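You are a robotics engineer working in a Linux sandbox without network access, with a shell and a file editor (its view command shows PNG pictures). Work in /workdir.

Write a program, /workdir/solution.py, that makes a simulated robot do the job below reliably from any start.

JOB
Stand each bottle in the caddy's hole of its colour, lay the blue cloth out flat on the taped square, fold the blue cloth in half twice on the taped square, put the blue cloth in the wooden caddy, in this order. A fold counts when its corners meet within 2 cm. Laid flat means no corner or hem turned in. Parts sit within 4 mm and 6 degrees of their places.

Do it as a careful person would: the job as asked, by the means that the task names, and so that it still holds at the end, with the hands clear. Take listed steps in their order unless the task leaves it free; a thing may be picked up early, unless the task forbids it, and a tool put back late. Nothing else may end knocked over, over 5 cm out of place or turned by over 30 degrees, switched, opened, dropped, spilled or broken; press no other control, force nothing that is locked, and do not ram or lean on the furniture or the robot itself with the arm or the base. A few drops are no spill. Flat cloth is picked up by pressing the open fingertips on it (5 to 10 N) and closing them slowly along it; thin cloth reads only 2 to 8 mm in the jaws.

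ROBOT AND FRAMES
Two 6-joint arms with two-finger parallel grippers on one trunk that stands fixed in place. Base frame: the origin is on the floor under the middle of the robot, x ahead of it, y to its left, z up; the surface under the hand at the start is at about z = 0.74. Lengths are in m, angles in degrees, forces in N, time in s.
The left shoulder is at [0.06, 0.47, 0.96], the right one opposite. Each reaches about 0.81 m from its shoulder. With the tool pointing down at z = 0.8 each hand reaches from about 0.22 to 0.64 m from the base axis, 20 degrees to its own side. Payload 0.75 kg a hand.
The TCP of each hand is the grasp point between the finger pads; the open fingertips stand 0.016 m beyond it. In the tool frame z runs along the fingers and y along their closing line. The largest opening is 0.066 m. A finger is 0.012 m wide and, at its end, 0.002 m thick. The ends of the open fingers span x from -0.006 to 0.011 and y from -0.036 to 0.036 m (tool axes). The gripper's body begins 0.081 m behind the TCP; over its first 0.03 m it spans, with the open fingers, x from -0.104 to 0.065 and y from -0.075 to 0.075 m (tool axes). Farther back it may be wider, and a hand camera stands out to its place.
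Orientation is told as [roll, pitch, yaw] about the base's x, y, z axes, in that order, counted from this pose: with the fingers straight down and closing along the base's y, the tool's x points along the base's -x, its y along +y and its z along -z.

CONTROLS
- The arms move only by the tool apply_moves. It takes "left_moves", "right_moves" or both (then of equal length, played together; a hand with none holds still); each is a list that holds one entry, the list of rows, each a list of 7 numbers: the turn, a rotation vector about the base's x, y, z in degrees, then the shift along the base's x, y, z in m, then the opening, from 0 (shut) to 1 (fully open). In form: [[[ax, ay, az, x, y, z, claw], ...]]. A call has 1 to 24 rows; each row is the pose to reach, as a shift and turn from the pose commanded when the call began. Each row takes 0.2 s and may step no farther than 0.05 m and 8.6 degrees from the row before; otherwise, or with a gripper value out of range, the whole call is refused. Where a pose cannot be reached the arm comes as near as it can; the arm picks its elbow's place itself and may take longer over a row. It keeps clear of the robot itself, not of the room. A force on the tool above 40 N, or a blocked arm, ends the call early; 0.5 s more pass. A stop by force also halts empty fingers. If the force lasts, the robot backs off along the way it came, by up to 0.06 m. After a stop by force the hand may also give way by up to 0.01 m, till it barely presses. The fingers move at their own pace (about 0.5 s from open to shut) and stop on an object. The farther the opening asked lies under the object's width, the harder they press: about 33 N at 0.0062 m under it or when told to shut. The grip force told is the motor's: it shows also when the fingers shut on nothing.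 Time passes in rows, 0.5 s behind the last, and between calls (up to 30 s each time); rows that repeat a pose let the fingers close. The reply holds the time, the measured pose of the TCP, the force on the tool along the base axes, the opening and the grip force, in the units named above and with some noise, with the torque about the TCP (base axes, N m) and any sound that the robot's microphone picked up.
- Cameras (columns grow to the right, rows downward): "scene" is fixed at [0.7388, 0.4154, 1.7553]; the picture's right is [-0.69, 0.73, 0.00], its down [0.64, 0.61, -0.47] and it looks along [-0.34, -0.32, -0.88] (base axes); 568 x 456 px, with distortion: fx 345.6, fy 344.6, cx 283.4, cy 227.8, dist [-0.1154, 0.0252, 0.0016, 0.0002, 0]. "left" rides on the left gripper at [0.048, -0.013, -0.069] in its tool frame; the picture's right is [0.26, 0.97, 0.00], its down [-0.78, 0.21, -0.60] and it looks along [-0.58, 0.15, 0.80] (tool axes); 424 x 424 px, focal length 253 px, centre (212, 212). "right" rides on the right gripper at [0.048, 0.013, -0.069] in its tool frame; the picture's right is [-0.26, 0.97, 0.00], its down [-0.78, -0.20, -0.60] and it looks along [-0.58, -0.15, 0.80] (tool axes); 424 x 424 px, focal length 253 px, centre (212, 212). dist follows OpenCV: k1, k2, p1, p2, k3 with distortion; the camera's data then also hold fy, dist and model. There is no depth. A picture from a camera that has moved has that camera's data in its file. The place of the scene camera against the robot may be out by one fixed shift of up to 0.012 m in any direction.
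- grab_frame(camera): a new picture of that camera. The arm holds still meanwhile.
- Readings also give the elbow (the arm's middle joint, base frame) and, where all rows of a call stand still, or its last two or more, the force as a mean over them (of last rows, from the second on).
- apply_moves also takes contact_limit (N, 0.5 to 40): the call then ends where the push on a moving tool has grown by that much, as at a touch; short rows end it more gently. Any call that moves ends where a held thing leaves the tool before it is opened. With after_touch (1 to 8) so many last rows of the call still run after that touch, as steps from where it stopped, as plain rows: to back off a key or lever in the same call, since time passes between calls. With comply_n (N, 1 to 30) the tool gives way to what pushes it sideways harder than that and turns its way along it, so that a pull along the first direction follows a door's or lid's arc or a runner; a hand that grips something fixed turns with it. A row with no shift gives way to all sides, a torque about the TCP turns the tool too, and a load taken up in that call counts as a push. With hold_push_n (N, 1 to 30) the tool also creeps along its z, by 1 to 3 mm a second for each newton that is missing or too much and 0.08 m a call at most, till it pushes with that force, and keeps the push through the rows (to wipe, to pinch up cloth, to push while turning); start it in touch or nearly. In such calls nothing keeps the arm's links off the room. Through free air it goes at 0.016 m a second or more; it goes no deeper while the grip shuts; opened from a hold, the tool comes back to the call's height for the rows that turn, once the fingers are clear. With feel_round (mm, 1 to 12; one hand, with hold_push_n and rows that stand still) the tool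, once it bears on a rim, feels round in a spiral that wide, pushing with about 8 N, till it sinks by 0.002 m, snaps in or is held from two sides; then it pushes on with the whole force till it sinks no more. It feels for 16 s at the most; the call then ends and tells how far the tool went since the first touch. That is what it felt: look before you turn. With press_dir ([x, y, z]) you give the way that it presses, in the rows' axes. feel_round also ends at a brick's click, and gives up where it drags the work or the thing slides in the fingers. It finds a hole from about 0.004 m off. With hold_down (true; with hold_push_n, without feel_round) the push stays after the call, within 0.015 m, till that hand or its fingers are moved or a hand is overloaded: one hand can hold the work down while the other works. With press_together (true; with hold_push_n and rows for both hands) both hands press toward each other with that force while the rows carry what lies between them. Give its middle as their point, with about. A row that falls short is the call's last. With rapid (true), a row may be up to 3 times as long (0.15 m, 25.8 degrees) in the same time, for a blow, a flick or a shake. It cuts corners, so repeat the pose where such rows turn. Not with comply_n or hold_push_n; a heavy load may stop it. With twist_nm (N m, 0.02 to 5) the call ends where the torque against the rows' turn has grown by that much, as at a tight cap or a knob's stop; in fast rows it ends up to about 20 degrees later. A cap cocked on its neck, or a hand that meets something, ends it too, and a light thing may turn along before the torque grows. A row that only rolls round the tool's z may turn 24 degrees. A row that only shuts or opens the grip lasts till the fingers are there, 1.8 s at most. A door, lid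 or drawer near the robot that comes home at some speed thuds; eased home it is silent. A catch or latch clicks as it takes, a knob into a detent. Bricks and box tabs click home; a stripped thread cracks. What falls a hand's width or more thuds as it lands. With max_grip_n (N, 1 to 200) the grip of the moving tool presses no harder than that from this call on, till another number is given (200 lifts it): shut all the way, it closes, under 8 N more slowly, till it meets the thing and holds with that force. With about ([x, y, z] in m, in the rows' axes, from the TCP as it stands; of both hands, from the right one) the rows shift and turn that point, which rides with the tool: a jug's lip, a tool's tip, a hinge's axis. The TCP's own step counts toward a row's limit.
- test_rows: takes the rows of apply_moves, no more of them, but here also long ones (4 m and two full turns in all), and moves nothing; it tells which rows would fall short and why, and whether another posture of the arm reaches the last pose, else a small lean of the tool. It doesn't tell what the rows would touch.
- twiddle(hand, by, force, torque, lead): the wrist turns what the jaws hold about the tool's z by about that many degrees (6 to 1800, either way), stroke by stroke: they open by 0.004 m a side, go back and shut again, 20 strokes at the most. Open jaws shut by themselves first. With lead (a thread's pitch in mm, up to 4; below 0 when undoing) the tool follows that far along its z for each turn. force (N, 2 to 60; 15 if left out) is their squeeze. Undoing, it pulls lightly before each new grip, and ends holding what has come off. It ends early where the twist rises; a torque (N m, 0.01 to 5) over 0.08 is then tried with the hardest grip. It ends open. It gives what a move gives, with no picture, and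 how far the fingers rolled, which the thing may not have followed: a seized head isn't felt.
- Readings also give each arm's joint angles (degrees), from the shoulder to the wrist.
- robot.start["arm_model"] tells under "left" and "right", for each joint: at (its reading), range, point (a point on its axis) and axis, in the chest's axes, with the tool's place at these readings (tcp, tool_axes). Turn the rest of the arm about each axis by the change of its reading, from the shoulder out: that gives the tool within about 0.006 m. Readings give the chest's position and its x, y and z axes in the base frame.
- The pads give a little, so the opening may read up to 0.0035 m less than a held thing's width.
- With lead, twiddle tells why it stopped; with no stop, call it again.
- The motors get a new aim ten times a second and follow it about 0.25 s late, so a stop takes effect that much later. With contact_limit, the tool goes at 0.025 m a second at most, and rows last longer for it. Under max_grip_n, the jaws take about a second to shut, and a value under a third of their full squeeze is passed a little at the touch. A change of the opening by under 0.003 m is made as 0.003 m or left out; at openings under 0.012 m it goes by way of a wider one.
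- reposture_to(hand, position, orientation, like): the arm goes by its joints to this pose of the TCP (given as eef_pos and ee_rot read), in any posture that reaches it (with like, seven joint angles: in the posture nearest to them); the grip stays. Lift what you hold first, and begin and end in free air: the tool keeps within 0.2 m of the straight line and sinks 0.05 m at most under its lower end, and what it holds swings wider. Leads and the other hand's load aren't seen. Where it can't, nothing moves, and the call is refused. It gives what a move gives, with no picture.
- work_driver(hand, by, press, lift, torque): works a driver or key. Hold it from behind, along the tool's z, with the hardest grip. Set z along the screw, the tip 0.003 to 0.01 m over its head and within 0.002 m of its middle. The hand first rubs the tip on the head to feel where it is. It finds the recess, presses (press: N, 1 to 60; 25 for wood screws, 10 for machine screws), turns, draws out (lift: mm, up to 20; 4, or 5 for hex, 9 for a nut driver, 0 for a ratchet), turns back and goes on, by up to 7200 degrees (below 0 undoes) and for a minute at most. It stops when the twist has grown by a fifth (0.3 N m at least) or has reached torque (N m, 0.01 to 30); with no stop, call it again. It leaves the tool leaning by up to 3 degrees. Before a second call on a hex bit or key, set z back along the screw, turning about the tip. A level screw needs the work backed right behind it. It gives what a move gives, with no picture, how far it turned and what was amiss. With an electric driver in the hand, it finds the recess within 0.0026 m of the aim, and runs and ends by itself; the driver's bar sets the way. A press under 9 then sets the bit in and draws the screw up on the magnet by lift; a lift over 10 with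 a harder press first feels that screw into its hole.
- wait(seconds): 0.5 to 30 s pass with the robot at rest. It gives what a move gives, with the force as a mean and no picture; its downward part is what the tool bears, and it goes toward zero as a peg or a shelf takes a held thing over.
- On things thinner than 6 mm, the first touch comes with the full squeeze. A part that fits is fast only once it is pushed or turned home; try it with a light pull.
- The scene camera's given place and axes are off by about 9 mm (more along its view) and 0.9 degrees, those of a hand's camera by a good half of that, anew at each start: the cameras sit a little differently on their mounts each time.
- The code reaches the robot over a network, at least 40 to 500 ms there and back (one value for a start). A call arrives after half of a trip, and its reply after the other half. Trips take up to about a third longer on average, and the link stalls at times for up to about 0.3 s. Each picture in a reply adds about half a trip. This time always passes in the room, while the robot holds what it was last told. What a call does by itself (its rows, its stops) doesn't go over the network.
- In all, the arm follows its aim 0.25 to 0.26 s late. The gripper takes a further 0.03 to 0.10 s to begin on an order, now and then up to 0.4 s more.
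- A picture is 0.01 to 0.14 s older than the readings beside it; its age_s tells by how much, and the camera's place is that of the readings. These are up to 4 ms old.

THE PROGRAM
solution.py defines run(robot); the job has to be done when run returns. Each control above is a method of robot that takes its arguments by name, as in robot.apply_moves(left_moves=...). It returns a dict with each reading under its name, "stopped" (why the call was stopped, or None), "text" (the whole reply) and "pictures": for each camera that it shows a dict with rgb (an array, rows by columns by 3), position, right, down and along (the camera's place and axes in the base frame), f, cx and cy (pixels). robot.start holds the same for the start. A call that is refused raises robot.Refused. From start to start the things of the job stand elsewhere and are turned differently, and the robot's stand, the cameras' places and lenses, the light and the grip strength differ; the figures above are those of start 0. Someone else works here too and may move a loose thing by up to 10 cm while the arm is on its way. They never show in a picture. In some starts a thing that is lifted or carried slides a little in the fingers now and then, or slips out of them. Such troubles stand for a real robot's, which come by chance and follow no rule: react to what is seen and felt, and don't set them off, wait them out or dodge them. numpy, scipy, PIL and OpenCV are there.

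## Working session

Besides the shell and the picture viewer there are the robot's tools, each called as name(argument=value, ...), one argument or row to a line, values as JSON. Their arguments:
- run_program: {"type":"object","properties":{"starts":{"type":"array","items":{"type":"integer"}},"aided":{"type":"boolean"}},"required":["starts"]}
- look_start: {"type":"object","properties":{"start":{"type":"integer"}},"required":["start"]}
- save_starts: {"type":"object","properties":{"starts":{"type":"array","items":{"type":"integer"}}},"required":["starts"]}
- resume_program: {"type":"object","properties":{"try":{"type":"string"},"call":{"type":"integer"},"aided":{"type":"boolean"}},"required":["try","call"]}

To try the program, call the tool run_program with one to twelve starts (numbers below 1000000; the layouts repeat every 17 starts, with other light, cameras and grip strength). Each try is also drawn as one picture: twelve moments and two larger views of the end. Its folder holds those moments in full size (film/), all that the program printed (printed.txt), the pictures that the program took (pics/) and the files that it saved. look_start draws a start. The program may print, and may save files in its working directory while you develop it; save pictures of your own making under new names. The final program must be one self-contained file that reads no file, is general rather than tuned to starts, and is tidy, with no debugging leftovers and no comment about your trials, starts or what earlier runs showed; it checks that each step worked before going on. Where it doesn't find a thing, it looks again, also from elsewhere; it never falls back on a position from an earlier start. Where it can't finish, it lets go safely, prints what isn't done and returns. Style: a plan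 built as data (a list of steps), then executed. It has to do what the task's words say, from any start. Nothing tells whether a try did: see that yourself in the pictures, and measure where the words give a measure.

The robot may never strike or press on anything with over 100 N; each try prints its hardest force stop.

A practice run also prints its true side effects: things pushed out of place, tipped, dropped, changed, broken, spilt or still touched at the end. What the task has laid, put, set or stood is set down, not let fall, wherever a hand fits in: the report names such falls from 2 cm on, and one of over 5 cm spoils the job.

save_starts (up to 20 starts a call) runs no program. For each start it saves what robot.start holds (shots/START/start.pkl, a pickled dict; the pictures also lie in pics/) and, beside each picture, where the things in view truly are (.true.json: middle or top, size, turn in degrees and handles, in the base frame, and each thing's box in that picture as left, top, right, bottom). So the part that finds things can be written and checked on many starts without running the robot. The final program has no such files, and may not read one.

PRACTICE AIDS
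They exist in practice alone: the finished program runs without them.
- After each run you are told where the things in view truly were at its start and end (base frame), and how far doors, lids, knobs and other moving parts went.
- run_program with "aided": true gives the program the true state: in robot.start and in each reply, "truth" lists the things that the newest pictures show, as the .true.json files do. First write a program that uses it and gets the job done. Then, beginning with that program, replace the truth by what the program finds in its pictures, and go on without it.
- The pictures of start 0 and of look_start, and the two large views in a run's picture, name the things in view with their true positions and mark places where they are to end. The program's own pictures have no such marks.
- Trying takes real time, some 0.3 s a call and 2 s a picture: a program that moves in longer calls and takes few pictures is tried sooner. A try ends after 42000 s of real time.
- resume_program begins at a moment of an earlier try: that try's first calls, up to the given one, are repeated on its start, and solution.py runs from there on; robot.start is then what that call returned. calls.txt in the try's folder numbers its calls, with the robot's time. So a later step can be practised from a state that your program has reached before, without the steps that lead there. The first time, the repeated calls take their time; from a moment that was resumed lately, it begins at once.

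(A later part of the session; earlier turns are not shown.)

```bash
cd /workdir/dev; cat m1_core.py
```

```text
from contextlib import suppress
from functools import cached_property
from itertools import permutations, product
from typing import Callable, NamedTuple

import cv2
import numpy as np
from scipy.ndimage import gaussian_filter1d, minimum_filter1d, uniform_filter1d
from scipy.optimize import brentq, least_squares, linear_sum_assignment
from scipy.spatial.distance import cdist
from scipy.spatial.transform import Rotation

cv2.setNumThreads(1)

HANDS = ("left", "right")
SIDE = {"left": 1, "right": -1}
OTHER = {"left": "right", "right": "left"}
TABLE = 0.74
UP = np.array([0.0, 0.0, 1.0])

# The gripper. Poses in this program are those of the point midway between the fingertips.
JAW = 0.066
TIP = np.array([0.004, 0.0, 0.016])
TIP_CORNERS = np.array([[x, y, 0.0158] for y in (-0.033, 0.033) for x in (0.009, -0.0014)])
POINTING_DOWN = np.diag([-1.0, 1.0, -1.0])

# The joints: dead band by friction and sag (degrees), stiffness (N m a degree).
JOINTS = [0, 1, 3, 4, 5, 6]
FRICTION = np.array([0.15, 0.85, 0.45, 0.13, 0.25, 0.2])
SAG = np.array([0.0, -1.1, 0.0, 0.0, -0.3, 0.0])
STIFFNESS = np.array([4.0, 4.0, 6.0, 3.0, 4.0, 2.0])
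FRICTION_FORCE = 3.0
# How far the wrist may go from the shoulder, and how far the elbow stays bent (degrees).
SPAN, LEAST_BEND = 0.586, 30.0

# The taped square: half the distance between the tapes' middles along x and y, and the tape's width.
SQUARE_HALF = np.array([0.16, 0.18])
TAPE = 0.02


class Trouble(Exception):
    """An attempt at a step has gone wrong."""


class Stopped(Trouble):
    """The robot has ended a move early."""


# ---------------------------------------------------------------- geometry

def unit(v):
    v = np.asarray(v, float)
    return v / (np.linalg.norm(v, axis=-1, keepdims=True) + 1e-12)


def dist(a, b):
    return float(np.linalg.norm(np.asarray(a, float) - b))


def at(xy, height=0.0):
    """The point that high above a place on the table."""
    xy = np.asarray(xy, float)[..., :2]
    return np.concatenate([xy, np.full(xy.shape[:-1] + (1,), TABLE + height)], -1)


def heading(v):
    return float(np.degrees(np.arctan2(v[1], v[0])))


def along(degrees):
    return np.array([np.cos(np.radians(degrees)), np.sin(np.radians(degrees))])


def wrap(degrees, period=360.0):
    return (degrees + period / 2) % period - period / 2


def exp_rot(vector):
    return Rotation.from_rotvec(vector).as_matrix()


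def log_rot(matrix):
    return Rotation.from_matrix(matrix).as_rotvec()


def turn_between(a, b):
    return float(np.degrees(np.linalg.norm(log_rot(a @ b.T))))


def tool(yaw=0.0, lean=0.0, roll=0.0):
    """Fingers down and closing across the heading yaw, their tips swung forward by lean."""
    return Rotation.from_euler("xyz", [roll, -lean, yaw], degrees=True).as_matrix() @ POINTING_DOWN


def swing_and_yaw(R):
    """A hand's axes as a tilt (a rotation vector) of the upright hand with some heading."""
    axis = np.cross(-UP, R[:, 2])
    swing = unit(axis) * np.arctan2(np.linalg.norm(axis), -R[2, 2])
    return swing, heading(exp_rot(-swing) @ R[:, 1]) - 90


def hand_shape(p, R, opening=JAW):
    """Points on the fingers, the camera, the body and the wrist of a hand."""
    fingers = [(x * (0.0085 + 0.15 * h), y * (opening / 2 + thick), h) for h in np.arange(0, 0.09, 0.02)
               for x in (-1, 1) for y in (-1, 1) for thick in (0, 0.003 + 0.5 * h)]
    camera = product((0.03, 0.05, 0.07), (-0.03, 0, 0.03), (0.068,))
    body = product(np.linspace(-0.108, 0.061, 7), np.linspace(-0.075, 0.075, 7), (0.097, 0.127))
    wrist = product((-0.05, 0, 0.05), (-0.05, 0, 0.05), (0.16, 0.19, 0.22, 0.25))
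    return p + (np.array([*fingers, *camera, *body, *wrist]) * [1, 1, -1]) @ R.T


# ---------------------------------------------------------------- cameras

class View:
    """A picture with its camera's place p and axes R."""

    def __init__(self, picture):
        self.rgb = np.ascontiguousarray(picture["rgb"][..., :3])
        self.p = np.array(picture["position"], float)
        axes = np.array([picture["right"], picture["down"], picture["along"]], float)
        self.R = Rotation.from_matrix(axes.T).as_matrix()
        self.focal = np.array([picture["f"], picture.get("fy", picture["f"])], float)
        self.centre = np.array([picture["cx"], picture["cy"]], float) - 0.5
        self.lens = None if picture.get("dist") is None else np.array(picture["dist"], float)
        self.log = np.log(cv2.GaussianBlur(self.rgb.astype(np.float32), (0, 0), 0.7) + 4)
        self.clear = np.ones(self.rgb.shape[:2], np.float32)

    @cached_property
    def grey(self):
        """The colour of the bare table, as a logarithm."""
        pixels = np.stack(np.meshgrid(*[np.arange(2, size, 5.0) for size in self.rgb.shape[1::-1]]), -1).reshape(-1, 2)
        places, shades = self.hit(pixels), read_pixels(self.log, pixels)
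        bare = ((read_pixels(self.clear, pixels) > 0.99) & (np.ptp(shades, axis=1) < 0.4)
                & (places[:, 0] > -SQUARE_HALF[0] - 0.03) & (np.linalg.norm(places - self.p * [1, 1, 0] - TABLE * UP, axis=1) < 0.4))
        return np.median(shades[bare], 0) if bare.sum() > 50 else np.full(3, np.median(shades))

    def project(self, points):
        local = (np.asarray(points, float) - self.p) @ self.R
        xy = local[..., :2] / np.maximum(local[..., 2:], 1e-3)
        if self.lens is not None:
            k1, k2, p1, p2, k3 = self.lens
            x, y = xy[..., 0], xy[..., 1]
            r2 = np.minimum(x * x + y * y, 2.0)
            k = 1 + r2 * (k1 + r2 * (k2 + r2 * k3))
            xy = np.stack([x * k + 2 * p1 * x * y + p2 * (r2 + 2 * x * x),
                           y * k + p1 * (r2 + 2 * y * y) + 2 * p2 * x * y], -1)
        return xy * self.focal + self.centre

    def rays(self, pixels):
        xy = (np.asarray(pixels, float) - self.centre) / self.focal
        if self.lens is not None:
            xy = cv2.undistortPoints(xy.reshape(-1, 1, 2), np.eye(3), self.lens).reshape(xy.shape)
        return np.concatenate([xy, np.ones_like(xy[..., :1])], -1) @ self.R.T

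    def hit(self, pixels, height=0.0):
        """Where the pixels' rays meet the level that high above the table."""
        rays = self.rays(pixels)
        return self.p + rays * ((TABLE + height - self.p[2]) / np.minimum(rays[..., 2:], -1e-3))

    def sample(self, image, points):
        """The image's values at points in space; zero outside it."""
        return read_pixels(image, self.project(points))


def read_pixels(image, pixels):
    flat = np.clip(pixels, -9, 9999).astype(np.float32).reshape(-1, 2)
    grid = np.resize(flat, (-(-len(flat) // 1024), 1024, 2))
    values = cv2.remap(image, grid, None, cv2.INTER_LINEAR).reshape((-1,) + image.shape[2:])
    return values[:len(flat)].reshape(pixels.shape[:-1] + image.shape[2:])


def edge_offsets(profiles, offsets):
    """Where each profile rises most steeply, and how steeply."""
    slope = np.maximum(gaussian_filter1d(profiles, 1.5, axis=-1, order=1, mode="nearest"), 0)
    peak = slope.max(-1, keepdims=True)
    near = np.abs(np.arange(slope.shape[-1]) - slope.argmax(-1)[..., None]) <= 6
    weight = np.maximum(slope - 0.5 * peak, 0) * near + 1e-9
    return (weight * offsets).sum(-1) / weight.sum(-1), peak[..., 0]


def fit_line(points):
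    """The line (nx, ny, c) with nx x + ny y + c = 0 through most of the points."""
    points = np.asarray(points, np.float32)
    dx, dy, x, y = cv2.fitLine(points, cv2.DIST_L1, 0, 1e-5, 1e-4).ravel().astype(float)
    return np.array([-dy, dx, dy * x - dx * y])


def crossing(a, b):
    point = np.cross(a, b)
    return point[:2] / (point[2] if abs(point[2]) > 1e-9 else 1e-9)


def find_fingertips(view, side, expected):
    """The four corners of the open fingertips in a hand camera's picture, or None."""
    grey = view.log.mean(2)
    corners = []
    for finger, edge_headings in enumerate(((174, 118), (29, 78))):
        first, second = expected[2 * finger:2 * finger + 2]
        before, after = (along(h) * [side, 1] * 40 for h in edge_headings)
        outline = np.array([first + before, first, second, second + after])
        ways = unit(np.diff(outline, axis=0))
        outward = ways[:, ::-1] * [1, -1] * side * (1 - 2 * finger)
        shares = np.linspace(0.2, 0.8, 12)[:, None]
        spots = outline[:-1, None] + np.diff(outline, axis=0)[:, None] * shares
        shifts = np.stack(np.meshgrid(*[np.arange(-40, 41, 1.5)] * 2), -1).reshape(-1, 1, 1, 2)
        contrast = (read_pixels(grey, spots + shifts + 3 * outward[:, None])
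                    - read_pixels(grey, spots + shifts - 3 * outward[:, None]))
        score = np.clip(contrast, -0.6, 0.6).mean((1, 2))
        if score.max() < 0.25:
            return None
        spots = spots + shifts[score.argmax()]
        offsets = np.arange(-5, 5.1, 0.4)
        across = read_pixels(np.exp(grey), spots[:, :, None] + offsets[:, None] * outward[:, None, None])
        edges = spots + edge_offsets(across, offsets)[0][..., None] * outward[:, None]
        lines = [fit_line(edge) for edge in edges]
        corners += [crossing(lines[0], lines[1]), crossing(lines[1], lines[2])]
    return np.array(corners)


def tape_likeness(view):
    """Per pixel: how yellow, how bright, whether seen."""
    warm = (view.log[..., 0] + view.log[..., 1]) / 2
    return np.dstack([warm - view.log[..., 2], warm, view.clear])


def band_score(middle, one_side, other_side):
    """Above 0.4 where a band is brighter and yellower than the like ground on both its sides."""
    rise = np.minimum(middle - one_side, middle - other_side)
    unlike = np.abs(one_side - other_side)
    score = np.minimum(rise[..., 0] / 0.15, rise[..., 1] / 0.2) - unlike[..., 1] - 2 * unlike[..., 0]
    return np.where(np.minimum(one_side[..., 2], other_side[..., 2]) > 0.99, score, -1.0)


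def square_sides(step):
    """For each side of the square: the axis across it, its sign, and points along its middle."""
    for axis in (0, 1):
        for sign in (-1, 1):
            run = np.arange(0.025 - SQUARE_HALF[1 - axis], SQUARE_HALF[1 - axis] - 0.024, step)
            points = np.zeros((len(run), 2))
            points[:, axis], points[:, 1 - axis] = sign * SQUARE_HALF[axis], run
            yield axis, sign, points


def search_square(view):
    """The centre and heading of the taped square wherever it shows best in a view, or None."""
    cell = 0.004
    xs, ys = np.arange(0.0, 1.0, cell), np.arange(-0.6, 0.6, cell)
    plan = cv2.blur(view.sample(tape_likeness(view), at(np.stack(np.meshgrid(xs, ys, indexing="ij"), -1))), (2, 2))
    bands = [band_score(plan, np.roll(plan, 5, a), np.roll(plan, -5, a)) > 0.4 for a in (0, 1)]
    bands = [cv2.GaussianBlur(b.astype(np.float32), (0, 0), 2) for b in bands]
    best = (0.35, None)
    for yaw in np.arange(-24, 25, 2.0):
        votes = 0
        for axis, _, points in square_sides(0.02):
            shifts = np.round(points @ [along(yaw), along(yaw + 90)] / cell).astype(int)
            votes = votes + np.sqrt(np.mean([np.roll(bands[axis], -s, (0, 1)) for s in shifts], 0)) / 4
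        i, j = np.unravel_index(votes.argmax(), votes.shape)
        if votes[i, j] > best[0]:
            best = (votes[i, j], (np.array([xs[i], ys[j]]), yaw))
    return best[1]


def tape_edges(view, features, reach):
    """Rows (u, v, axis, coordinate): pixels on the tape's edges and where they belong."""
    offsets = np.arange(-reach - TAPE, reach + TAPE, 0.001)
    width, flank = 20, 16
    rows = []
    for axis, sign, points in square_sides(0.008):
        across = np.eye(2)[axis]
        strips = view.sample(features, at(points[:, None] + offsets[:, None] * across))
        ground = uniform_filter1d(strips, 6, axis=1)
        score = band_score(uniform_filter1d(strips, 12, axis=1), np.roll(ground, flank, 1), np.roll(ground, -flank, 1))
        score[:, :width] = score[:, -width:] = -1
        for i in np.flatnonzero(score.max(1) > 0.4):
            for edge in (-1, 1):
                span = score[i].argmax() + edge * np.arange(flank, 2, -1)
                offset = edge_offsets(strips[i, span, :2].sum(1), offsets[span])[0]
                pixel = view.project(at(points[i] + offset * across))
                rows.append([*pixel, axis, sign * SQUARE_HALF[axis] + edge * TAPE / 2])
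    return np.array(rows).reshape(-1, 4)


def register(view, shift_doubt, turn_doubt):
    """Corrects the view's camera pose by the tape; gives the fit's information matrix, or None."""
    p, R = view.p, view.R
    features = tape_likeness(view)
    doubt = np.repeat([shift_doubt, turn_doubt], 3)
    change = np.zeros(6)
    stages = ((0.05, 0.008), (0.025, 0.003), (0.008, 0.001))

    def misfit(x, rows, scale):
        view.p, view.R = p + x[:3], exp_rot(x[3:]) @ R
        errors = view.hit(rows[:, :2])[np.arange(len(rows)), rows[:, 2].astype(int)] - rows[:, 3]
        return np.r_[errors, x / doubt * scale]

    for reach, scale in stages[0 if turn_doubt > 0.03 else 1:]:
        rows = tape_edges(view, features, reach)
        if len(rows) < 30:
            view.p, view.R = p, R
            return None
        fit = least_squares(misfit, change, loss="cauchy", f_scale=scale, args=(rows, scale))
        change = fit.x
        good = np.abs(misfit(change, rows, scale)[:-6]) < 0.002
    if good.mean() < 0.8:
        view.p, view.R = p, R
        return None
    slopes = fit.jac[:-6][good] / 0.0015
    return slopes.T @ slopes


# ---------------------------------------------------------------- arms

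class Calibration:
    """What the pictures tell of the robot's stand and of each arm's errors.

    Positions in this program are told from the middle of the taped square, x away from the robot.
    """

    # Joint offsets (6), a shift of the whole arm (3), shift (3) and turn (3) of the camera on its mount.
    ARM_DOUBT = np.r_[np.radians([1.2, 0.6, 0.8, 3.0, 2.5, 2.5]), 0.005, 0.005, 0.003, [0.004] * 3, [0.006] * 3]

    def __init__(self):
        doubt = np.r_[self.ARM_DOUBT, self.ARM_DOUBT, 0.04, 0.04, 0.07]
        self.errors, self.evidence, self.information = np.zeros(33), np.zeros(33), np.diag(doubt ** -2.0)
        self.rough_stand = np.zeros(3)

    def stand(self):
        """The place and axes of the robot's base."""
        x, y, yaw = self.rough_stand + self.errors[30:]
        return np.array([x, y, 0.0]), exp_rot(yaw * UP)

    def state(self):
        return self.errors, self.evidence, self.information

    def take(self, misfit, weight):
        """Takes in a measurement whose misfit depends on the errors."""
        evidence, information = self.evidence, self.information
        for _ in range(3):
            errors, base = self.errors, misfit()
            slopes = []
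            for step in np.eye(33) * 1e-5:
                self.errors = errors + step
                slopes.append((misfit() - base) / 1e-5)
            slopes = np.array(slopes)
            self.information = information + slopes @ weight @ slopes.T
            self.evidence = evidence + slopes @ weight @ (errors @ slopes - base)
< truncated lines 347-420 >
...d by how much they miss it."""
        facing, offsets = self.facing(p), np.degrees(self.errors[:6])
        usual = np.array([-self.side * facing, 30, 75, 0, 70, self.side * wrap(swing_and_yaw(R)[1] - facing)])
        origin, axes = self.calibration.stand()
        goal = (p - R @ TIP - origin) @ axes - self.errors[6:9], axes.T @ R
        best = self.inverse(*goal, usual if q is None else q + offsets)
        if q is not None and best[1] > 0.003:
            best = min(best, self.inverse(*goal, usual), key=lambda found: found[1])
        return best[0] - offsets, best[1]

    def overreach(self, p, R):
        return dist(p + R @ self.wrist, self.shoulder) - SPAN

    def eased(self, p, R):
        """The axes R, tilted outward just as far as the arm's length needs."""
        across = np.r_[along(self.facing(p) - 90), 0]

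        def excess(angle):
            return self.overreach(p, exp_rot(across * angle) @ R)

        if excess(0.0) <= 0:
            return R
        return exp_rot(across * (brentq(excess, 0.0, 1.0, xtol=1e-4) if excess(1.0) < 0 else 1.0)) @ R

    def facing(self, p):
        return heading(np.asarray(p)[:2] - self.shoulder[:2])

    def yaw_of(self, p, R):
        """The hand's heading, counted so that it never passes the wrist's end."""
        return self.facing(p) + wrap(swing_and_yaw(R)[1] - self.facing(p))

    def reaches(self, p, R):
        """Whether the pose is reached clear of the joints' ends and of the stretched postures."""
        if self.overreach(p, R) > -0.004:
            return False
        q, miss = self.solve(p, R)
        margin = np.array([5, 4, 4, 5, 4, 10])
        return miss < 0.001 and q[4] > 12 and (q > self.limits[0] + margin).all() and (q < self.limits[1] - margin).all()

    def read(self, reply):
        turn = Rotation.from_euler("xyz", reply[self.name + "_ee_rot"], degrees=True).as_matrix()
        rounded = np.array(reply[self.name + "_joint angles"])[JOINTS]
        q, miss = self.inverse(np.array(reply[self.name + "_eef_pos"]), turn @ POINTING_DOWN, rounded)
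        self.q = q if np.abs(q - rounded).max() < 1.0 else rounded
        self.opening, self.grip = reply[self.name + "_opening"], reply[self.name + "_grip_force"]
        self.force = np.array(reply[self.name + "_force"])

    def resume(self):
        """Takes the present posture as the one that was asked for."""
        self.wanted, self.drag, self.push = self.q.copy(), np.zeros(6), np.zeros(3)
        self.told = self.forward(self.q + SAG)[:2]
        self.aim = self.pose()

    def order(self, p, R, push):
        """The TCP pose to command for a fingertip pose, allowing for sag, friction and a push."""
        q = self.solve(p, self.eased(p, R), self.wanted)[0]
        self.drag = np.clip(self.drag + (q - self.wanted) / 0.08, -1, 1)
        self.wanted, self.aim, self.push = q, (p, R), push
        give = self.forward(q)[2][:3].T @ push / STIFFNESS
        return self.forward(np.clip(q + SAG + FRICTION * self.drag + give, *(self.limits + [[0.5], [-0.5]])))[:2]

    def learn_offset(self):
        """In free air, what the arm is off by shows where its command truly lies."""
        found = self.wanted + 0.9 * (self.q - self.wanted)
        (p, R), (p_wanted, R_wanted) = self.forward(found)[:2], self.forward(self.wanted)[:2]
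        self.told, self.wanted = (self.told[0] + p - p_wanted, R @ R_wanted.T @ self.told[1]), found

    def camera(self, q):
        p, R = self.true_tcp(q)
        return p + R @ (self.mount[0] + self.errors[9:12]), R @ exp_rot(self.errors[12:]) @ self.mount[1]

    def posture_of(self, view):
        R = view.R @ self.mount[1].T
        return self.inverse(view.p - R @ self.mount[0], R, self.q)[0]

    def tips_in_picture(self, view, points=TIP_CORNERS):
        local = (points * [1, self.side, 1] - self.mount[0] - self.errors[9:12]) @ exp_rot(self.errors[12:]) @ self.mount[1]
        return local[:, :2] / local[:, 2:] * view.focal + view.centre


def between(a, b, shares, turn=None):
    """Waypoints (p, R, claw, push) on the straight way from a to b; the hand turns the short way or by turn."""
    (swing, yaw), (last_swing, last_yaw) = swing_and_yaw(a[1]), swing_and_yaw(b[1])
    turn = wrap(last_yaw - yaw) if turn is None else turn
    return [(a[0] + (b[0] - a[0]) * s, exp_rot(swing + (last_swing - swing) * s) @ tool(yaw + turn * s),
             a[2] + (b[2] - a[2]) * s, a[3] + (b[3] - a[3]) * s) for s in shares]


def to(p=None, R=None, claw=None, press=0.0):
    """A goal for one hand; what is left out stays as it is. press: its push on the table, in N."""
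    return None if p is None else np.asarray(p, float), R, claw, -press * UP


def leg(step=0.042, rows=1, **goals):
    """A straight stretch for the named hands, in at least that many rows of at most that step."""
    return goals, step, rows


def resting(hand):
    return to([-0.12, SIDE[hand] * 0.42, TABLE + 0.32], tool(-SIDE[hand] * 45), 1.0)


class Rig:
    """The robot with both its arms and its cameras."""

    def __init__(self, robot):
        self.robot = robot
        self.calibration = Calibration()
        self.arms = {hand: Arm(hand, robot.start, self.calibration) for hand in HANDS}
        self.square_found, self.moves = False, 0

    def route(self, legs):
        hands = [hand for hand in HANDS if any(hand in goals for goals, _, _ in legs)]
        now = {h: (*self.arms[h].aim, self.arms[h].claw, self.arms[h].push) for h in hands}
        paths = {h: [] for h in hands}
        for goals, step, rows in legs:
            ends = {h: tuple(old if new is None else new for old, new in zip(now[h], goals.get(h, now[h])))
                    for h in hands}
            turns = {h: self.arms[h].yaw_of(*ends[h][:2]) - self.arms[h].yaw_of(*now[h][:2]) for h in hands}
            for h in hands:
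                angle = max(abs(turns[h]), turn_between(ends[h][1], now[h][1]))
                rows = max(rows, dist(ends[h][0], now[h][0]) / step, angle / 7.4)
            rows = int(np.ceil(rows))
            for h in hands:
                paths[h] += between(now[h], ends[h], np.arange(1, rows + 1) / rows, turns[h])
            now = ends
        return paths

    def commands(self, paths):
        """Rows {hand: (p, R, claw, 0)} of commanded poses, none farther apart than a row may step."""
        rows = [{h: (*self.arms[h].told, self.arms[h].claw, 0) for h in paths}]
        for waypoints in zip(*paths.values()):
            last = rows[-1]
            row = {h: (*self.arms[h].order(p, R, push), claw, 0) for h, (p, R, claw, push) in zip(paths, waypoints)}
            parts = max(max(dist(row[h][0], last[h][0]) / 0.0495, turn_between(row[h][1], last[h][1]) / 8.55) for h in row)
            parts = max(1, int(np.ceil(parts)))
            pieces = {h: between(last[h], row[h], np.arange(1, parts + 1) / parts) for h in row}
            rows += [{h: pieces[h][k] for h in row} for k in range(parts)]
        return rows[1:]

    def move(self, *legs, free=True, **options):
        """Plays the legs. free: the hands end in free air."""
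        paths = self.route(legs)
        rows = self.commands(paths)
        self.moves += 1
        for first in range(0, len(rows), 24):
            part = rows[first:first + 24]
            moves = {}
            for hand in paths:
                p0, R0 = self.arms[hand].told
                moves[hand + "_moves"] = [[[*np.degrees(log_rot(R @ R0.T)).tolist(), *(p - p0).tolist(),
                                            float(np.clip(claw, 0, 1))] for p, R, claw, _ in (row[hand] for row in part)]]
            reply = self.robot.apply_moves(**moves, **options)
            for arm in self.arms.values():
                arm.read(reply)
            for hand in paths:
                p, R, self.arms[hand].claw, _ = part[-1][hand]
                self.arms[hand].told = (p, R)
            if reply["stopped"]:
                for hand in paths:
                    self.arms[hand].resume()
                raise Stopped(reply["stopped"])
        for hand in paths:
            if free and not self.arms[hand].push.any():
                self.arms[hand].learn_offset()

    def come_anew(self, **goals):
        """Comes down on the goals from a little above, so that the joints' friction acts as it did before."""
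        goals = {h: (self.arms[h].aim[0] if goal[0] is None else goal[0], *goal[1:]) for h, goal in goals.items()}
        self.move(leg(rows=2, **{h: (goal[0] + 0.009 * UP, *goal[1:]) for h, goal in goals.items()}), leg(rows=2, **goals))

    def settle(self, hands, tolerance=0.002, upright=0.003):
        """Works off what the hands still miss their aim by."""
        for _ in range(3):
            misses = {h: self.arms[h].pose()[0] - self.arms[h].aim[0] for h in hands}
            say("      settle", {h: np.round(m * 1000, 1).tolist() for h, m in misses.items()})  #dev
            off = [h for h, miss in misses.items() if np.hypot(*miss[:2]) > tolerance or abs(miss[2]) > upright]
            if not off:
                return
            self.come_anew(**{h: to() for h in off})

    def press(self, forces):
        """Presses the fingertips down from just over the table; gives for each hand the push to ask for."""
        asked = dict(forces)
        for _ in range(4):
            self.move(leg(rows=2, **{h: to(press=asked[h]) for h in forces}), leg(**{h: to(press=asked[h]) for h in forces}))
            lacking = {h: force + FRICTION_FORCE - self.arms[h].force[2] for h, force in forces.items()}
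            say("press", asked, {h: (self.arms[h].force.tolist(), round(self.arms[h].pose()[0][2] - TABLE, 4)) for h in forces})  #dev
            if all(-5 < lack < 2 for lack in lacking.values()):
                break
            asked = {h: float(np.clip(asked[h] + 0.8 * lacking[h], 1, force + 11)) for h, force in forces.items()}
        return asked

    def rest(self):
        """Lifts both hands and takes them aside."""
        if self.square_found:
            self.move(leg(**{h: to(at(arm.aim[0], max(0.2, arm.aim[0][2] - TABLE))) for h, arm in self.arms.items()}),
                      leg(**{hand: resting(hand) for hand in HANDS}))

    def is_resting(self):
        return all(dist(arm.pose()[0], resting(hand)[0]) < 0.05 for hand, arm in self.arms.items())

    def look(self, camera):
        """A new picture, its camera's pose corrected as well as is known."""
        view = View(self.robot.grab_frame(camera=camera)["pictures"][camera])
        if camera == "scene":
            origin, axes = self.calibration.stand()
            view.p, view.R = origin + axes @ view.p, axes @ view.R
            if self.square_found:
                register(view, 0.03, 0.04)
            return view
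        arm = self.arms[camera]
        q = arm.posture_of(view)
        if not arm.mount_known and arm.opening > JAW - 0.001:
            self.calibrate_mount(arm, view)
        view.clear = self.clear_of_fingers(arm, view)
        view.p, view.R = arm.camera(q)
        if self.square_found:
            arm.calibrations += self.calibrate_arm(arm, view, q)
        view.tool = arm.pose(q)
        return view

    def find_square(self, camera):
        """Looks for the taped square, from whose middle all positions are told from then on."""
        found = search_square(self.look(camera))
        if found:
            centre, yaw = found
            self.calibration.rough_stand = np.array([-centre @ along(yaw), -centre @ along(yaw + 90), -np.radians(yaw)])
            self.square_found = True
            for arm in self.arms.values():
                arm.aim = arm.pose(arm.wanted)
        return self.square_found

    def get_bearings(self):
        """Finds the taped square and calibrates both arms on it."""
        for hand in HANDS:
            self.look(hand)
        if not self.square_found and not any(self.find_square(camera) for camera in ("scene", *HANDS)):
            self.move(leg(**{hand: to([0.3, SIDE[hand] * 0.25, TABLE + 0.35], tool(-SIDE[hand] * 70), 1.0) for hand in HANDS}))
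            raise Trouble("the taped square is not to be seen")
        for place, height, yaw, lean in (((-0.08, 0.21), 0.35, -90, 10), ((0.0, 0.2), 0.24, -90, 0), ((-0.12, 0.16), 0.25, -20, 0)):
            self.move(leg(**{h: to(at(np.array(place) * [1, SIDE[h]], height), tool(SIDE[h] * yaw, lean), 1.0) for h in HANDS}),
                      leg(left=to(), right=to()))
            for hand in HANDS:
                self.look(hand)
        say("calibrated", [(a.calibrations, a.mount_known) for a in self.arms.values()], self.calibration.stand()[0])  #dev
        self.move(leg(left=resting("left")))

    def has_bearings(self):
        return all(arm.calibrations > 0 for arm in self.arms.values())

    def calibrate_mount(self, arm, view):
        """The open fingertips in the picture tell how the camera sits on the hand."""
        tips = find_fingertips(view, arm.side, arm.tips_in_picture(view))
        if tips is None:
            return
        fit, before = self.calibration, self.calibration.state()
        fit.take(lambda: (arm.tips_in_picture(view) - tips).ravel(), np.eye(8))
        arm.mount_known = np.abs(arm.tips_in_picture(view) - tips).max() < 2.5
        if not arm.mount_known:
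            fit.errors, fit.evidence, fit.information = before

    def calibrate_arm(self, arm, view, q):
        """The tape in the picture tells where the hand truly is; gives whether it showed well enough."""
        doubt = np.diag(np.linalg.inv(self.calibration.information))[arm.share]
        information = register(view, *((0.02, 0.08) if doubt[3:5].sum() > np.radians(1.5) ** 2 else (0.004, 0.012)))
        if information is None:
            return False
        scatter = np.diag(np.repeat([0.0007, 0.002], 3) ** 2)

        def misfit():
            p, R = arm.camera(q)
            return np.r_[p - view.p, log_rot(R @ view.R.T)]

        self.calibration.take(misfit, information @ np.linalg.inv(np.eye(6) + scatter @ information))
        trust = np.linalg.inv(scatter)
        change = np.linalg.solve(information + trust, trust @ misfit())
        view.p, view.R = view.p + change[:3], exp_rot(change[3:]) @ view.R
        return True

    @staticmethod
    def clear_of_fingers(arm, view):
        """One where the hand's own fingers do not hide the view."""
        clear = np.ones(view.rgb.shape[:2], np.float32)
        for sign in (-1, 1):
            inner = arm.opening / 2 - 0.001
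            section = [(0.011, 0.003, 0.017), (-0.003, 0.003, 0.017), (0.021, 0.022, -0.024), (-0.016, 0.02, -0.06)]
            points = np.array([[x, sign * (inner + y), z] for x, thick, z in section for y in (0, thick)]
                              + [[0.024, sign * (inner + 0.05), -0.03], [-0.016, sign * (inner + 0.05), -0.06]])
            hull = cv2.convexHull(np.round(arm.tips_in_picture(view, points)).astype(np.int32))
            cv2.fillConvexPoly(clear, hull, 0)
        return clear
```

```bash
cd /workdir/dev; sed -n 345,422p m1_core.py
```

```text
            self.information = information + slopes @ weight @ slopes.T
            self.evidence = evidence + slopes @ weight @ (errors @ slopes - base)
            self.errors = np.linalg.solve(self.information, self.evidence)


class Arm:
    """One arm: its kinematics and what it was last told."""

    def __init__(self, name, start, calibration):
        self.name, self.side, self.calibration = name, SIDE[name], calibration
        self.share = slice(0, 15) if name == "left" else slice(15, 30)
        model = start["arm_model"][name]
        origin, axes = np.array(start["chest position"]), np.array(start["chest axes"])
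        self.zero = np.array(model["at"])[JOINTS]
        self.limits = np.array(model["range"], float)[JOINTS].T
        self.limits[0, 2] = LEAST_BEND
        self.pivots = origin + np.array(model["point"])[JOINTS] @ axes
        self.axes = unit(np.array(model["axis"])[JOINTS] @ axes)
        self.home = (origin + np.array(model["tcp"]) @ axes,
                     Rotation.from_matrix((np.array(model["tool_axes"]) @ axes).T).as_matrix())
        self.wrist = -TIP - UP * ((self.home[0] - self.pivots[4]) @ self.home[1][:, 2])
        self.mount_known, self.calibrations = False, 0
        self.q = self.zero.copy()
        self.read(start)
        view = View(start["pictures"][name])
        p, R = self.forward(self.q)[:2]
        self.mount = ((view.p - p) @ R, R.T @ view.R)
        self.claw = min(1.0, self.opening / JAW)
        self.resume()

    @property
    def errors(self):
        return self.calibration.errors[self.share]

    @property
    def shoulder(self):
        origin, axes = self.calibration.stand()
        return origin + axes @ (self.pivots[1] + self.errors[6:9])

    def forward(self, q):
        """The TCP's place, axes and Jacobian as the motors tell them."""
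        turns = exp_rot(self.axes * np.radians(q - self.zero)[:, None])
        R, shift, pivots, axes = np.eye(3), np.zeros(3), [], []
        for turn, pivot, axis in zip(turns, self.pivots, self.axes):
            pivots.append(R @ pivot + shift)
            axes.append(R @ axis)
            R = R @ turn
            shift = pivots[-1] - R @ pivot
        p = R @ self.home[0] + shift
        return p, R @ self.home[1], np.vstack([np.cross(axes, p - np.array(pivots)).T, np.array(axes).T])

    def inverse(self, p, R, q):
        """Joint angles near q for that TCP pose, and by how much they miss it."""
        weight = np.array([1, 1, 1, 0.2, 0.2, 0.2])
        for _ in range(40):
            p_now, R_now, jacobian = self.forward(q)
            miss = np.r_[p - p_now, log_rot(R @ R_now.T)] * weight
            if np.linalg.norm(miss) < 1e-4:
                break
            jacobian = jacobian * weight[:, None]
            step = np.degrees(np.linalg.solve(jacobian.T @ jacobian + 2e-5 * np.eye(6), jacobian.T @ miss))
            q = np.clip(q + step * min(1.0, 15 / np.abs(step).max()), *self.limits)
        return q, float(np.linalg.norm(miss))

    def true_tcp(self, q):
        p, R = self.forward(q + np.degrees(self.errors[:6]))[:2]
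        origin, axes = self.calibration.stand()
        return origin + axes @ (p + self.errors[6:9]), axes @ R

    def pose(self, q=None):
        """Where the fingertips truly are."""
        p, R = self.true_tcp(self.q if q is None else q)
        return p + R @ TIP, R

    def solve(self, p, R, q=None):
        """The motor readings (near q) that bring the fingertips to that pose, and by how much they miss it."""
        facing, offsets = self.facing(p), np.degrees(self.errors[:6])
        usual = np.array([-self.side * facing, 30, 75, 0, 70, self.side * wrap(swing_and_yaw(R)[1] - facing)])
```

```bash
cd /workdir/dev; cat m2_see_bottles.py m3_see_cloth.py
```

```text
# ---------------------------------------------------------------- seeing the bottles and the caddy

COLOURS = ("white", "violet", "teal", "black")
BOTTLE_RADIUS, SHOULDER = 0.017, 0.066
CAP_TOP, BOTTLE_HEIGHT = 0.089, 0.108
# Body, cap and nozzle: height and radius at both ends; how many points mark the lower end, a side, the upper end.
BOTTLE_PARTS = (((0.0015, BOTTLE_RADIUS), (SHOULDER, BOTTLE_RADIUS), 9, 5, 8),
                ((0.0772, 0.0106), (CAP_TOP, 0.0106), 7, 2, 7),
                ((0.091, 0.0041), (BOTTLE_HEIGHT, 0.0019), 0, 3, 2))
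RIM, CADDY_FLOOR = 0.032, 0.005
RING_RADIUS, HOLE_PITCH = 0.0235, 0.0557
CADDY_OFFSET, CADDY_HALF = 0.0825, 0.118
TRAY_OFFSET, TRAY_HALF = 0.1105, np.array([0.0845, 0.113])
COMPASS = np.array([along(angle) for angle in range(0, 360, 15)])


def grid(centre, reach, step):
    run = np.arange(-reach, reach + step / 2, step)
    return np.asarray(centre, float)[:2] + np.stack(np.meshgrid(run, run, indexing="ij"), -1).reshape(-1, 2)


def peaks(places, scores, least, apart):
    """The best scoring places, no two of them nearer than apart."""
    found, scores = [], scores.copy()
    while scores.max() > least and len(found) < 12:
        found.append(places[scores.argmax()])
        scores[np.linalg.norm(places - found[-1], axis=1) < apart] = -9
    return found


def climb(score, place, steps):
    """The place near by that scores best, and its score."""
    for step in steps:
        places = grid(place, 3 * step, step)
        scores = score(places)
        place = places[scores.argmax()]
    return place, scores.max()


def colour_misfits(shade):
    """How unlike each of COLOURS a shade is, given as its logarithm against white."""
    red, green, blue = shade
    tint = np.array([(red + blue) / 2 - green, blue - red])
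    light = np.mean(shade)
    return np.array([np.hypot(*tint) + max(0.0, -0.45 - light),
                     2 * max(0.0, 0.25 - tint[0]) + max(0.0, 0.05 - tint[1]),
                     2 * max(0.0, tint[0] + 0.15) + max(0.0, 0.3 - tint[1]),
                     np.hypot(*tint) + max(0.0, light + 1.0)])


def drum_outline(view, places, radius, low, high):
    """Points on the outline of upright drums as the camera sees them, and their outward directions."""
    away = unit(places - view.p[:2])[:, None]
    ways = COMPASS[:, :1] * away + COMPASS[:, 1:] * away[..., ::-1] * [-1, 1]
    top = ((places[:, None] - view.p[:2]) * ways).sum(-1) + radius > 0
    shares = np.linspace(0.1, 0.9, 4)
    ways = np.concatenate([ways, np.repeat(ways[:, [6, 18]], len(shares), 1)], 1)
    heights = np.concatenate([top, np.broadcast_to(np.tile(shares, 2), (len(places), 2 * len(shares)))], 1)
    points = at(places[:, None] + radius * ways)
    points[..., 2] += low + (high - low) * heights
    return points, np.concatenate([ways, 0 * ways[..., :1]], -1)


def edge_strength(view, points, ways, gap, full):
    """Summed over the seen points: the contrast across an outline, 1 where it reaches full; and their number."""
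    image = np.dstack([view.log, view.clear])
    inner, outer = view.sample(image, points - gap * ways), view.sample(image, points + gap * ways)
    seen = np.minimum(inner[..., 3], outer[..., 3]) > 0.99
    return (np.tanh(np.abs(inner - outer)[..., :3].max(-1) / full) * seen).sum(-1), seen.sum(-1)


def bottle_score(views, places, floor=0.0, gap=0.002, full=0.25):
    """From 0 to 1: how well the views show a bottle standing at each of the places."""
    edges, counted, bright, caps = 0, 0, 0, 0
    for view in views:
        points, ways = drum_outline(view, places, BOTTLE_RADIUS, floor if floor < 0.001 else RIM, floor + SHOULDER)
        strength, seen = edge_strength(view, points, ways, gap, full)
        edges, counted = edges + strength, counted + seen
        cap = view.sample(np.dstack([view.log.min(2), view.clear]), at(places[:, None] + 0.007 * COMPASS[::3], floor + CAP_TOP))
        seen = cap[..., 1] > 0.99
        bright = bright + (np.clip((cap[..., 0] - view.grey.min()) / 0.25, -1, 1) * seen).sum(-1)
        caps = caps + seen.sum(-1)
    return (edges / (counted + 6) + bright / (caps + 1)) / 2


def silhouette(view, feet, axes):
    """Points on the outlines of bottles in any pose as the camera sees them, and their outward directions."""
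    rise = ((view.p - feet) * axes).sum(-1, keepdims=True)
    toward = view.p - feet - rise * axes
    far = np.linalg.norm(toward, axis=-1, keepdims=True) + 1e-9
    angles, profile = [], []
    for low, high, below, sides, above in BOTTLE_PARTS:
        slope = (high[1] - low[1]) / (high[0] - low[0])
        edge = np.arccos(np.clip((low[1] + slope * (rise - low[0])) / far, -1, 1))
        angles += [edge * np.linspace(-0.9, 0.9, below), edge * np.repeat([-1, 1], sides),
                   np.pi + (np.pi - edge) * np.linspace(-0.9, 0.9, above)]
        shares = np.r_[np.zeros(below), np.tile(np.linspace(0.15, 0.85, sides), 2), np.ones(above)]
        profile.append(low + shares[:, None] * np.subtract(high, low))
    angles, profile = np.hstack(angles)[..., None], np.vstack(profile)
    ways = np.cos(angles) * (toward / far)[:, None] + np.sin(angles) * np.cross(axes, toward / far)[:, None]
    return feet[:, None] + profile[:, :1] * axes[:, None] + profile[:, 1:] * ways, ways


def outline_score(views, feet, axes, gap=1.5, full=0.25):
    """From 0 to 1: how well the views show the outlines of bottles in those poses. gap is in pixels."""
    total, counted = 0, 0
    for view in views:
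        points, ways = silhouette(view, feet, axes)
        pixels = view.project(points)
        across = gap * unit(view.project(points + 0.0005 * ways) - pixels)
        contrast = np.abs(read_pixels(view.log, pixels + across) - read_pixels(view.log, pixels - across)).max(-1)
        seen = read_pixels(view.clear, pixels - 3 * across) > 0.99
        total, counted = total + (np.tanh(contrast / full) * seen).sum(-1), counted + seen.sum(-1)
    return total / (counted + 8)


def fit_bottle(views, foot, axis, shifts, tilts, tries=1500):
    """The pose (foot, axis) near the given one that fits the views best, and its score.

    shifts and tilts: the directions in which it is in doubt, each as long as that doubt.
    """
    chance = np.random.default_rng(0)
    modes = np.array([[*shift, 0, 0, 0] for shift in shifts] + [[0, 0, 0, *tilt] for tilt in tilts])
    mean, spread = np.zeros(len(modes)), np.eye(len(modes))
    for gap, full in ((5, 0.3), (4, 0.3), (3, 0.3), (2, 0.4), (1.5, 0.5), (1, 0.5), (1, 0.5), (1, 0.5)):
        draws = chance.multivariate_normal(mean, spread, tries)
        axes = unit(axis + draws @ modes[:, 3:])
        feet = foot + draws @ modes[:, :3] + (axis - axes) * BOTTLE_HEIGHT * 0.42
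        best = np.argsort(0.004 * (draws ** 2).sum(1) - outline_score(views, feet, axes, gap, full))[:tries // 25]
        mean, spread = draws[best].mean(0), 1.3 * np.cov(draws[best].T) + 0.02 * spread
    foot, axis = feet[best[:1]], axes[best[:1]]
    return foot[0], axis[0], float(outline_score(views, foot, axis)[0])


def bottle_near(view, place, others):
    """Where a close view best shows a standing bottle near a place, the other bottles aside."""
    places = grid(place, 0.044, 0.004)
    for other in others:
        places = places[np.linalg.norm(places - other, axis=1) > 1.6 * BOTTLE_RADIUS]
    scores = outline_score([view], at(places), np.tile(UP, (len(places), 1)), 4, 0.3)
    fits = [fit_bottle([view], at(peak), UP, np.eye(3)[:2] * 0.003, [], 200)
            for peak in peaks(places, scores, 0.8 * scores.max(), 0.012)[:5]]
    return max(fits, key=lambda fit: fit[2], default=(at(place), UP, 0.0))


def shows_cap(view, place, floor):
    """Whether the view shows a white cap there, shaded round its nozzle as no bare surface is."""
    image = np.dstack([view.log, view.clear])
    top = view.sample(image, at(place + np.linspace(0.001, 0.0085, 5)[:, None, None] * COMPASS, floor + CAP_TOP))
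    top = top[top[..., 3] > 0.99, :3]
    if len(top) < 60:
        return False
    red, green, blue = np.median(top, 0) - view.grey
    shading = np.ptp(np.percentile(top.mean(1), [3, 97]))
    return np.median(top[:, 2]) > np.log(235) or (blue > 0.05 and (red + green) / 2 - blue < 0.1 and shading > 0.07)


def bottle_shade(views, place, floor=0.0):
    """The colour of a bottle's body against that of its white cap."""
    shades = []
    for view in views:
        image = np.dstack([view.log, view.clear])
        cap = view.sample(image, at(place + 0.007 * COMPASS, floor + CAP_TOP))
        facing = COMPASS[COMPASS @ unit(view.p[:2] - place) > 0.3]
        body = view.sample(image, at(place + 0.015 * facing, floor + SHOULDER + 0.001))
        cap, body = cap[cap[:, 3] > 0.99], body[body[:, 3] > 0.99]
        if len(cap) > 8 and len(body) > 4 and shows_cap(view, place, floor):
            shades.append(np.median(body, 0)[:3] - np.median(cap, 0)[:3])
    return np.median(shades, 0) if shades else None


def find_bottles(views, centre, reach, colours, caddy):
    """Colour: place, for the bottles of those colours that stand on the table near the centre."""
    places = grid(centre, reach, 0.004)
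    places = places[(places[:, 0] > -SQUARE_HALF[0] - 0.05) & ~caddy.covers(places, 0.008)]
    rough = np.concatenate([bottle_score(views, part, 0.0, 0.004) for part in np.array_split(places, 1 + len(places) // 2000)])
    rated = []
    for place in peaks(places, rough, 0.5, 0.025):
        place, _ = climb(lambda near: bottle_score(views, near, 0.0, 0.0012, 0.6), place, (0.0015, 0.0004))
        score, shade = bottle_score(views, place[None])[0], bottle_shade(views, place)
        if shade is not None:
            misfits = colour_misfits(shade)
            rated.append((score - misfits.min() / 2, COLOURS[misfits.argmin()], place))
    say("  rated", [(round(float(s), 2), c, np.round(p, 3).tolist()) for s, c, p in sorted(rated, key=lambda e: -e[0])[:6]])  #dev
    found = {}
    for score, colour, place in sorted(rated, key=lambda entry: -entry[0]):
        if score > 0.62 and colour not in found and all(dist(place, other) > 0.03 for other in found.values()):
            found[colour] = place
    return {colour: place for colour, place in found.items() if colour in colours}


def stands_in_hole(views, caddy, colour):
    """Whether the views show the bottle of that colour down in its hole."""
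    place, score = climb(lambda near: bottle_score(views, near, CADDY_FLOOR), caddy.hole(colour), (0.0012,))
    shade = bottle_shade(views, place, CADDY_FLOOR)
    if score > 0.45: say("  in hole", colour, round(float(score), 2), shade is not None and colour_misfits(shade).round(2))  #dev
    return score > 0.65 and shade is not None and COLOURS[colour_misfits(shade).argmin()] == colour


def ring_score(views, places, gap=0.002, full=0.2):
    """From 0 to 1: how well the views show a ring with bare wood around it at each of the places."""
    total, counted = 0, 0
    for view in views:
        image = np.dstack([view.log[..., 0] - view.log[..., 2], view.clear])
        inner, outer = (view.sample(image, at(places[..., None, :] + (RING_RADIUS + s) * COMPASS, RIM)) for s in (-gap, gap))
        seen = np.minimum(inner[..., 1], outer[..., 1]) > 0.99
        total = total + (np.tanh((outer[..., 0] - inner[..., 0]) / full) * seen).sum(-1)
        counted = counted + seen.sum(-1)
    return total / (counted + 4)


class Caddy:
    """The caddy by the middle of its row of holes, the heading from there to its tray, and the holes' colours."""

    def __init__(self, middle, yaw, colours=None):
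        self.middle, self.yaw, self.colours = middle, yaw, colours
        self.row = (np.arange(4)[:, None] - 1.5) * HOLE_PITCH * along(yaw + 90)
        self.holes = middle + self.row
        self.tray = middle + TRAY_OFFSET * along(yaw)

    def hole(self, colour):
        return self.holes[self.colours.index(colour)]

    def local(self, places):
        """Places told from the middle of the row of holes, along and across the caddy."""
        return (places - self.middle) @ np.array([along(self.yaw), along(self.yaw + 90)]).T

    def covers(self, places, margin=0.0):
        return (np.abs(self.local(places) - [CADDY_OFFSET, 0]) < CADDY_HALF + margin).all(-1)

    def in_tray(self, places, margin=0.0):
        return (np.abs(self.local(places) - [TRAY_OFFSET, 0]) < TRAY_HALF + margin).all(-1)

    def woodenness(self, views):
        """How much more of the caddy's ground plan looks like wood than of the table around it."""
        places = grid(self.middle + CADDY_OFFSET * along(self.yaw), CADDY_HALF + 0.04, 0.01)
        inside, wood, seen = self.covers(places), 0, 0
        for view in views:
            shades = view.sample(np.dstack([view.log - view.grey, view.clear]), at(places, RIM))
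            seen = seen + (shades[:, 3] > 0.99)
            wood = wood + (shades[:, 3] > 0.99) * (shades[:, 0] - shades[:, 2] > 0.25)
        return wood[inside].sum() / (seen[inside].sum() + 1) - wood[~inside].sum() / (seen[~inside].sum() + 1)

    def score(self, views, middles=None, gap=0.002, full=0.2):
        middles = self.middle[None] if middles is None else middles
        return np.sort(ring_score(views, middles[:, None] + self.row, gap, full), 1)[:, 1:].mean(1)

    def refined(self, views, steps=(0.0012, 0.0003), turns=(-0.6, -0.3, 0, 0.3, 0.6)):
        fits = []
        for yaw in self.yaw + np.array(turns):
            turned = Caddy(self.middle, yaw)
            fits.append((*climb(lambda near: turned.score(views, near, 0.001, 0.6), self.middle, steps), yaw))
        middle, _, yaw = max(fits, key=lambda fit: fit[1])
        return Caddy(middle, yaw, self.colours)

    def read_colours(self, views):
        shades = np.zeros((4, 3))
        for k, hole in enumerate(self.holes):
            ring = np.concatenate([view.sample(np.dstack([view.log - view.grey - 0.3, view.clear]),
                                               at(hole + (RING_RADIUS - 0.0025) * COMPASS, RIM)) for view in views])
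            if (ring[:, 3] > 0.99).any():
                shades[k] = np.median(ring[ring[:, 3] > 0.99, :3], 0)
        misfits = np.array([colour_misfits(shade) for shade in shades])
        self.colours = [COLOURS[k] for k in linear_sum_assignment(misfits)[1]]


def find_caddy(views, centre, reach):
    """The caddy, if the views show its rings near the centre."""
    places = grid(centre, reach, 0.003)
    rough = np.concatenate([ring_score(views, part, 0.003) for part in np.array_split(places, 1 + len(places) // 4000)])
    rings = [climb(lambda near: ring_score(views, near), ring, (0.001,))[0] for ring in peaks(places, rough, 0.35, 0.03)]
    guesses = []
    for first, second in permutations(rings, 2):
        steps = round(dist(first, second) / HOLE_PITCH)
        if 1 <= steps <= 3 and abs(dist(first, second) - steps * HOLE_PITCH) < 0.005:
            guesses += [Caddy(first + (1.5 - k) * HOLE_PITCH * unit(second - first), heading(second - first) - 90)
                        for k in range(4 - steps)]

    caddy = max(guesses, key=lambda guess: guess.score(views)[0] + 2 * guess.woodenness(views), default=None)
    if caddy is None or caddy.score(views)[0] < 0.35 or caddy.woodenness(views) < 0.5:
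        return None
    caddy = caddy.refined(views, turns=np.arange(-1.5, 1.6, 0.5)).refined(views, (0.0003,))
    caddy.read_colours(views)
    return caddy
# ---------------------------------------------------------------- seeing the cloth

CLOTH = np.array([0.256, 0.274])
HEAP_AREA, STRIDE = 0.006, 0.002


def blueness(view):
    """Per pixel: about 1 on the blue cloth, 0 or less on the table and the other things."""
    red, green, blue = np.moveaxis(view.log - view.grey, -1, 0)
    return np.minimum(blue - red, 2.6 * (blue - green))


def side_of(points):
    """The line through a stretch of outline, its direction from first to last, and how much it wavers."""
    line = fit_line(points)
    way = np.array([line[1], -line[0]])
    return line, way * np.sign(way @ (points[-1] - points[0]) + 1e-12), float(np.std(points @ line[:2]))


class Vertex:
    """A pointed place of an outline, with the ways along its two sides."""

    def __init__(self, points, index):
        self.index = index
        sides = [side_of(points[(index + sign * np.arange(3, 18)) % len(points)]) for sign in (-1, 1)]
        self.ways = np.array([side[1] for side in sides])
        self.angle = (heading(self.ways[0]) - heading(self.ways[1])) % 360
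        self.outward = -along(heading(self.ways[1]) + self.angle / 2)
        self.apex = crossing(sides[0][0], sides[1][0])
        self.blunt = float(np.linalg.norm(points - self.apex, axis=1).min())
        self.waver = sides[0][2] + sides[1][2]
        self.place = self.apex if self.blunt < 0.005 else points[index]

    @property
    def unlike_corner(self):
        """Below about 2 for a corner of the cloth that lies free."""
        return abs(self.angle - 88) / 15 + max(0.0, self.blunt - 0.0015) / 0.0015 + self.waver / 0.0012


class Outline:
    """The cloth's outline on the table, anticlockwise, as far as all the views agree on it."""

    def __init__(self, views, centre=(0.0, 0.0), reach=0.32, height=0.002):
        cell = reach / 250
        run = np.arange(-250, 251) * cell
        places = at(np.asarray(centre)[:2] + np.stack(np.meshgrid(run, run), -1), height)
        blue = np.full(places.shape[:2], np.inf)
        for view in views:
            shade, clear = np.moveaxis(view.sample(np.dstack([blueness(view), view.clear]), places), -1, 0)
            blue = np.where(clear > 0.99, np.minimum(blue, shade), blue)
        unseen = np.isinf(blue)
        unseen[[0, -1]] = unseen[:, [0, -1]] = True
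        mask = cv2.morphologyEx((~unseen & (blue > 0.27)).astype(np.uint8), cv2.MORPH_CLOSE, np.ones((3, 3), np.uint8))
        contours = cv2.findContours(mask, cv2.RETR_EXTERNAL, cv2.CHAIN_APPROX_NONE)[0]
        contour = max(contours, key=cv2.contourArea, default=None)
        self.area = 0.0 if contour is None else cv2.contourArea(contour) * cell ** 2
        self.found, self.vertices = self.area > 0.0008, []
        if not self.found:
            return
        moments = cv2.moments(contour)
        self.centre = places[0, 0, :2] + cell * np.array([moments["m10"], moments["m01"]]) / moments["m00"]
        ring = gaussian_filter1d(contour[::-1, 0].astype(float), 0.0012 / cell, axis=0, mode="wrap")
        lengths = np.r_[0, np.cumsum(np.linalg.norm(np.diff(ring, axis=0), axis=1))] * cell
        ring = np.stack([np.interp(np.arange(0, lengths[-1], STRIDE), lengths, column) for column in ring.T], -1)
        self.points = places[0, 0, :2] + cell * ring
        self.true_edge = read_pixels(cv2.dilate(unseen.astype(np.float32), np.ones((5, 5), np.uint8)), ring) < 0.01
        back, on = np.roll(self.points, 10, 0) - self.points, np.roll(self.points, -10, 0) - self.points
        angles = np.degrees(np.arctan2(back[:, 1], back[:, 0]) - np.arctan2(on[:, 1], on[:, 0])) % 360
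        pointed = (angles < 145) & (angles == minimum_filter1d(angles, 19, mode="wrap"))
        pointed &= minimum_filter1d(self.true_edge, 21, mode="wrap")
        self.vertices = [Vertex(self.points, index) for index in np.flatnonzero(pointed)]

    def depth(self, place):
        """How far a place lies inside the outline; below zero outside it."""
        return cv2.pointPolygonTest(self.points.astype(np.float32) * 1000, tuple(1000 * float(x) for x in place[:2]), True) / 1000

    def hems(self):
        """(doubt, corner, corner) for the pairs of vertices that may be the two ends of one hem, anticlockwise."""
        found = []
        for first, second in permutations(self.vertices, 2):
            chord, length = second.place - first.place, dist(second.place, first.place)
            aims = abs(wrap(heading(first.ways[1]) - heading(chord))) + abs(wrap(heading(second.ways[0]) - heading(-chord)))
            stretch = np.roll(self.points, -first.index, 0)[:(second.index - first.index) % len(self.points) + 1]
            bulge = np.abs((stretch - first.place) @ along(heading(chord) - 90)).max()
            misfit = max(0.0, CLOTH[0] - length) / 0.02 + max(0.0, length - CLOTH[1]) / 0.005
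            flaws = sorted(min(vertex.unlike_corner, 5.0) for vertex in (first, second))
            doubt = aims / 18 + min(bulge, 0.04) / 0.025 + misfit + flaws[0] / 1.5 + flaws[1] / 4
            if doubt < 7.5:
                found.append((doubt, first, second))
        return found

    @cached_property
    def box(self):
        """The near right, far right, far left and near left corner of the smallest rectangle around the outline."""
        corners = cv2.boxPoints(cv2.minAreaRect(self.points.astype(np.float32) * 1000)).astype(float) / 1000
        return np.array(sorted(corners, key=lambda corner: (heading(corner - corners.mean(0)) + 180) % 360))

    @property
    def sides(self):
        """The box's length away from the robot, and across."""
        return np.linalg.norm(self.box[[1, 3]] - self.box[0], axis=1)

    @property
    def skew(self):
        return heading(self.box[1] - self.box[0])

    @property
    def gaps(self):
        """How far the box's corners lie off the cloth."""
        return np.array([-self.depth(corner) for corner in self.box])

    def corners(self):
        """The vertices at the box's four corners."""
        if len(self.vertices) < 4:
            raise Trouble("the cloth shows no four corners")
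        return [min(self.vertices, key=lambda vertex: dist(vertex.place, corner)) for corner in self.box]

    def is_spread(self, slack):
        """Whether the outline is as long and as wide as the whole cloth, and fills its box."""
        return (np.sort(self.sides) > CLOTH - slack).all() and self.area > (0.965 - 4 * slack) * self.sides.prod()

    def is_on_square(self):
        return (np.abs(self.points).max(0) < SQUARE_HALF + 0.005).all() and abs(self.skew) < 12
```

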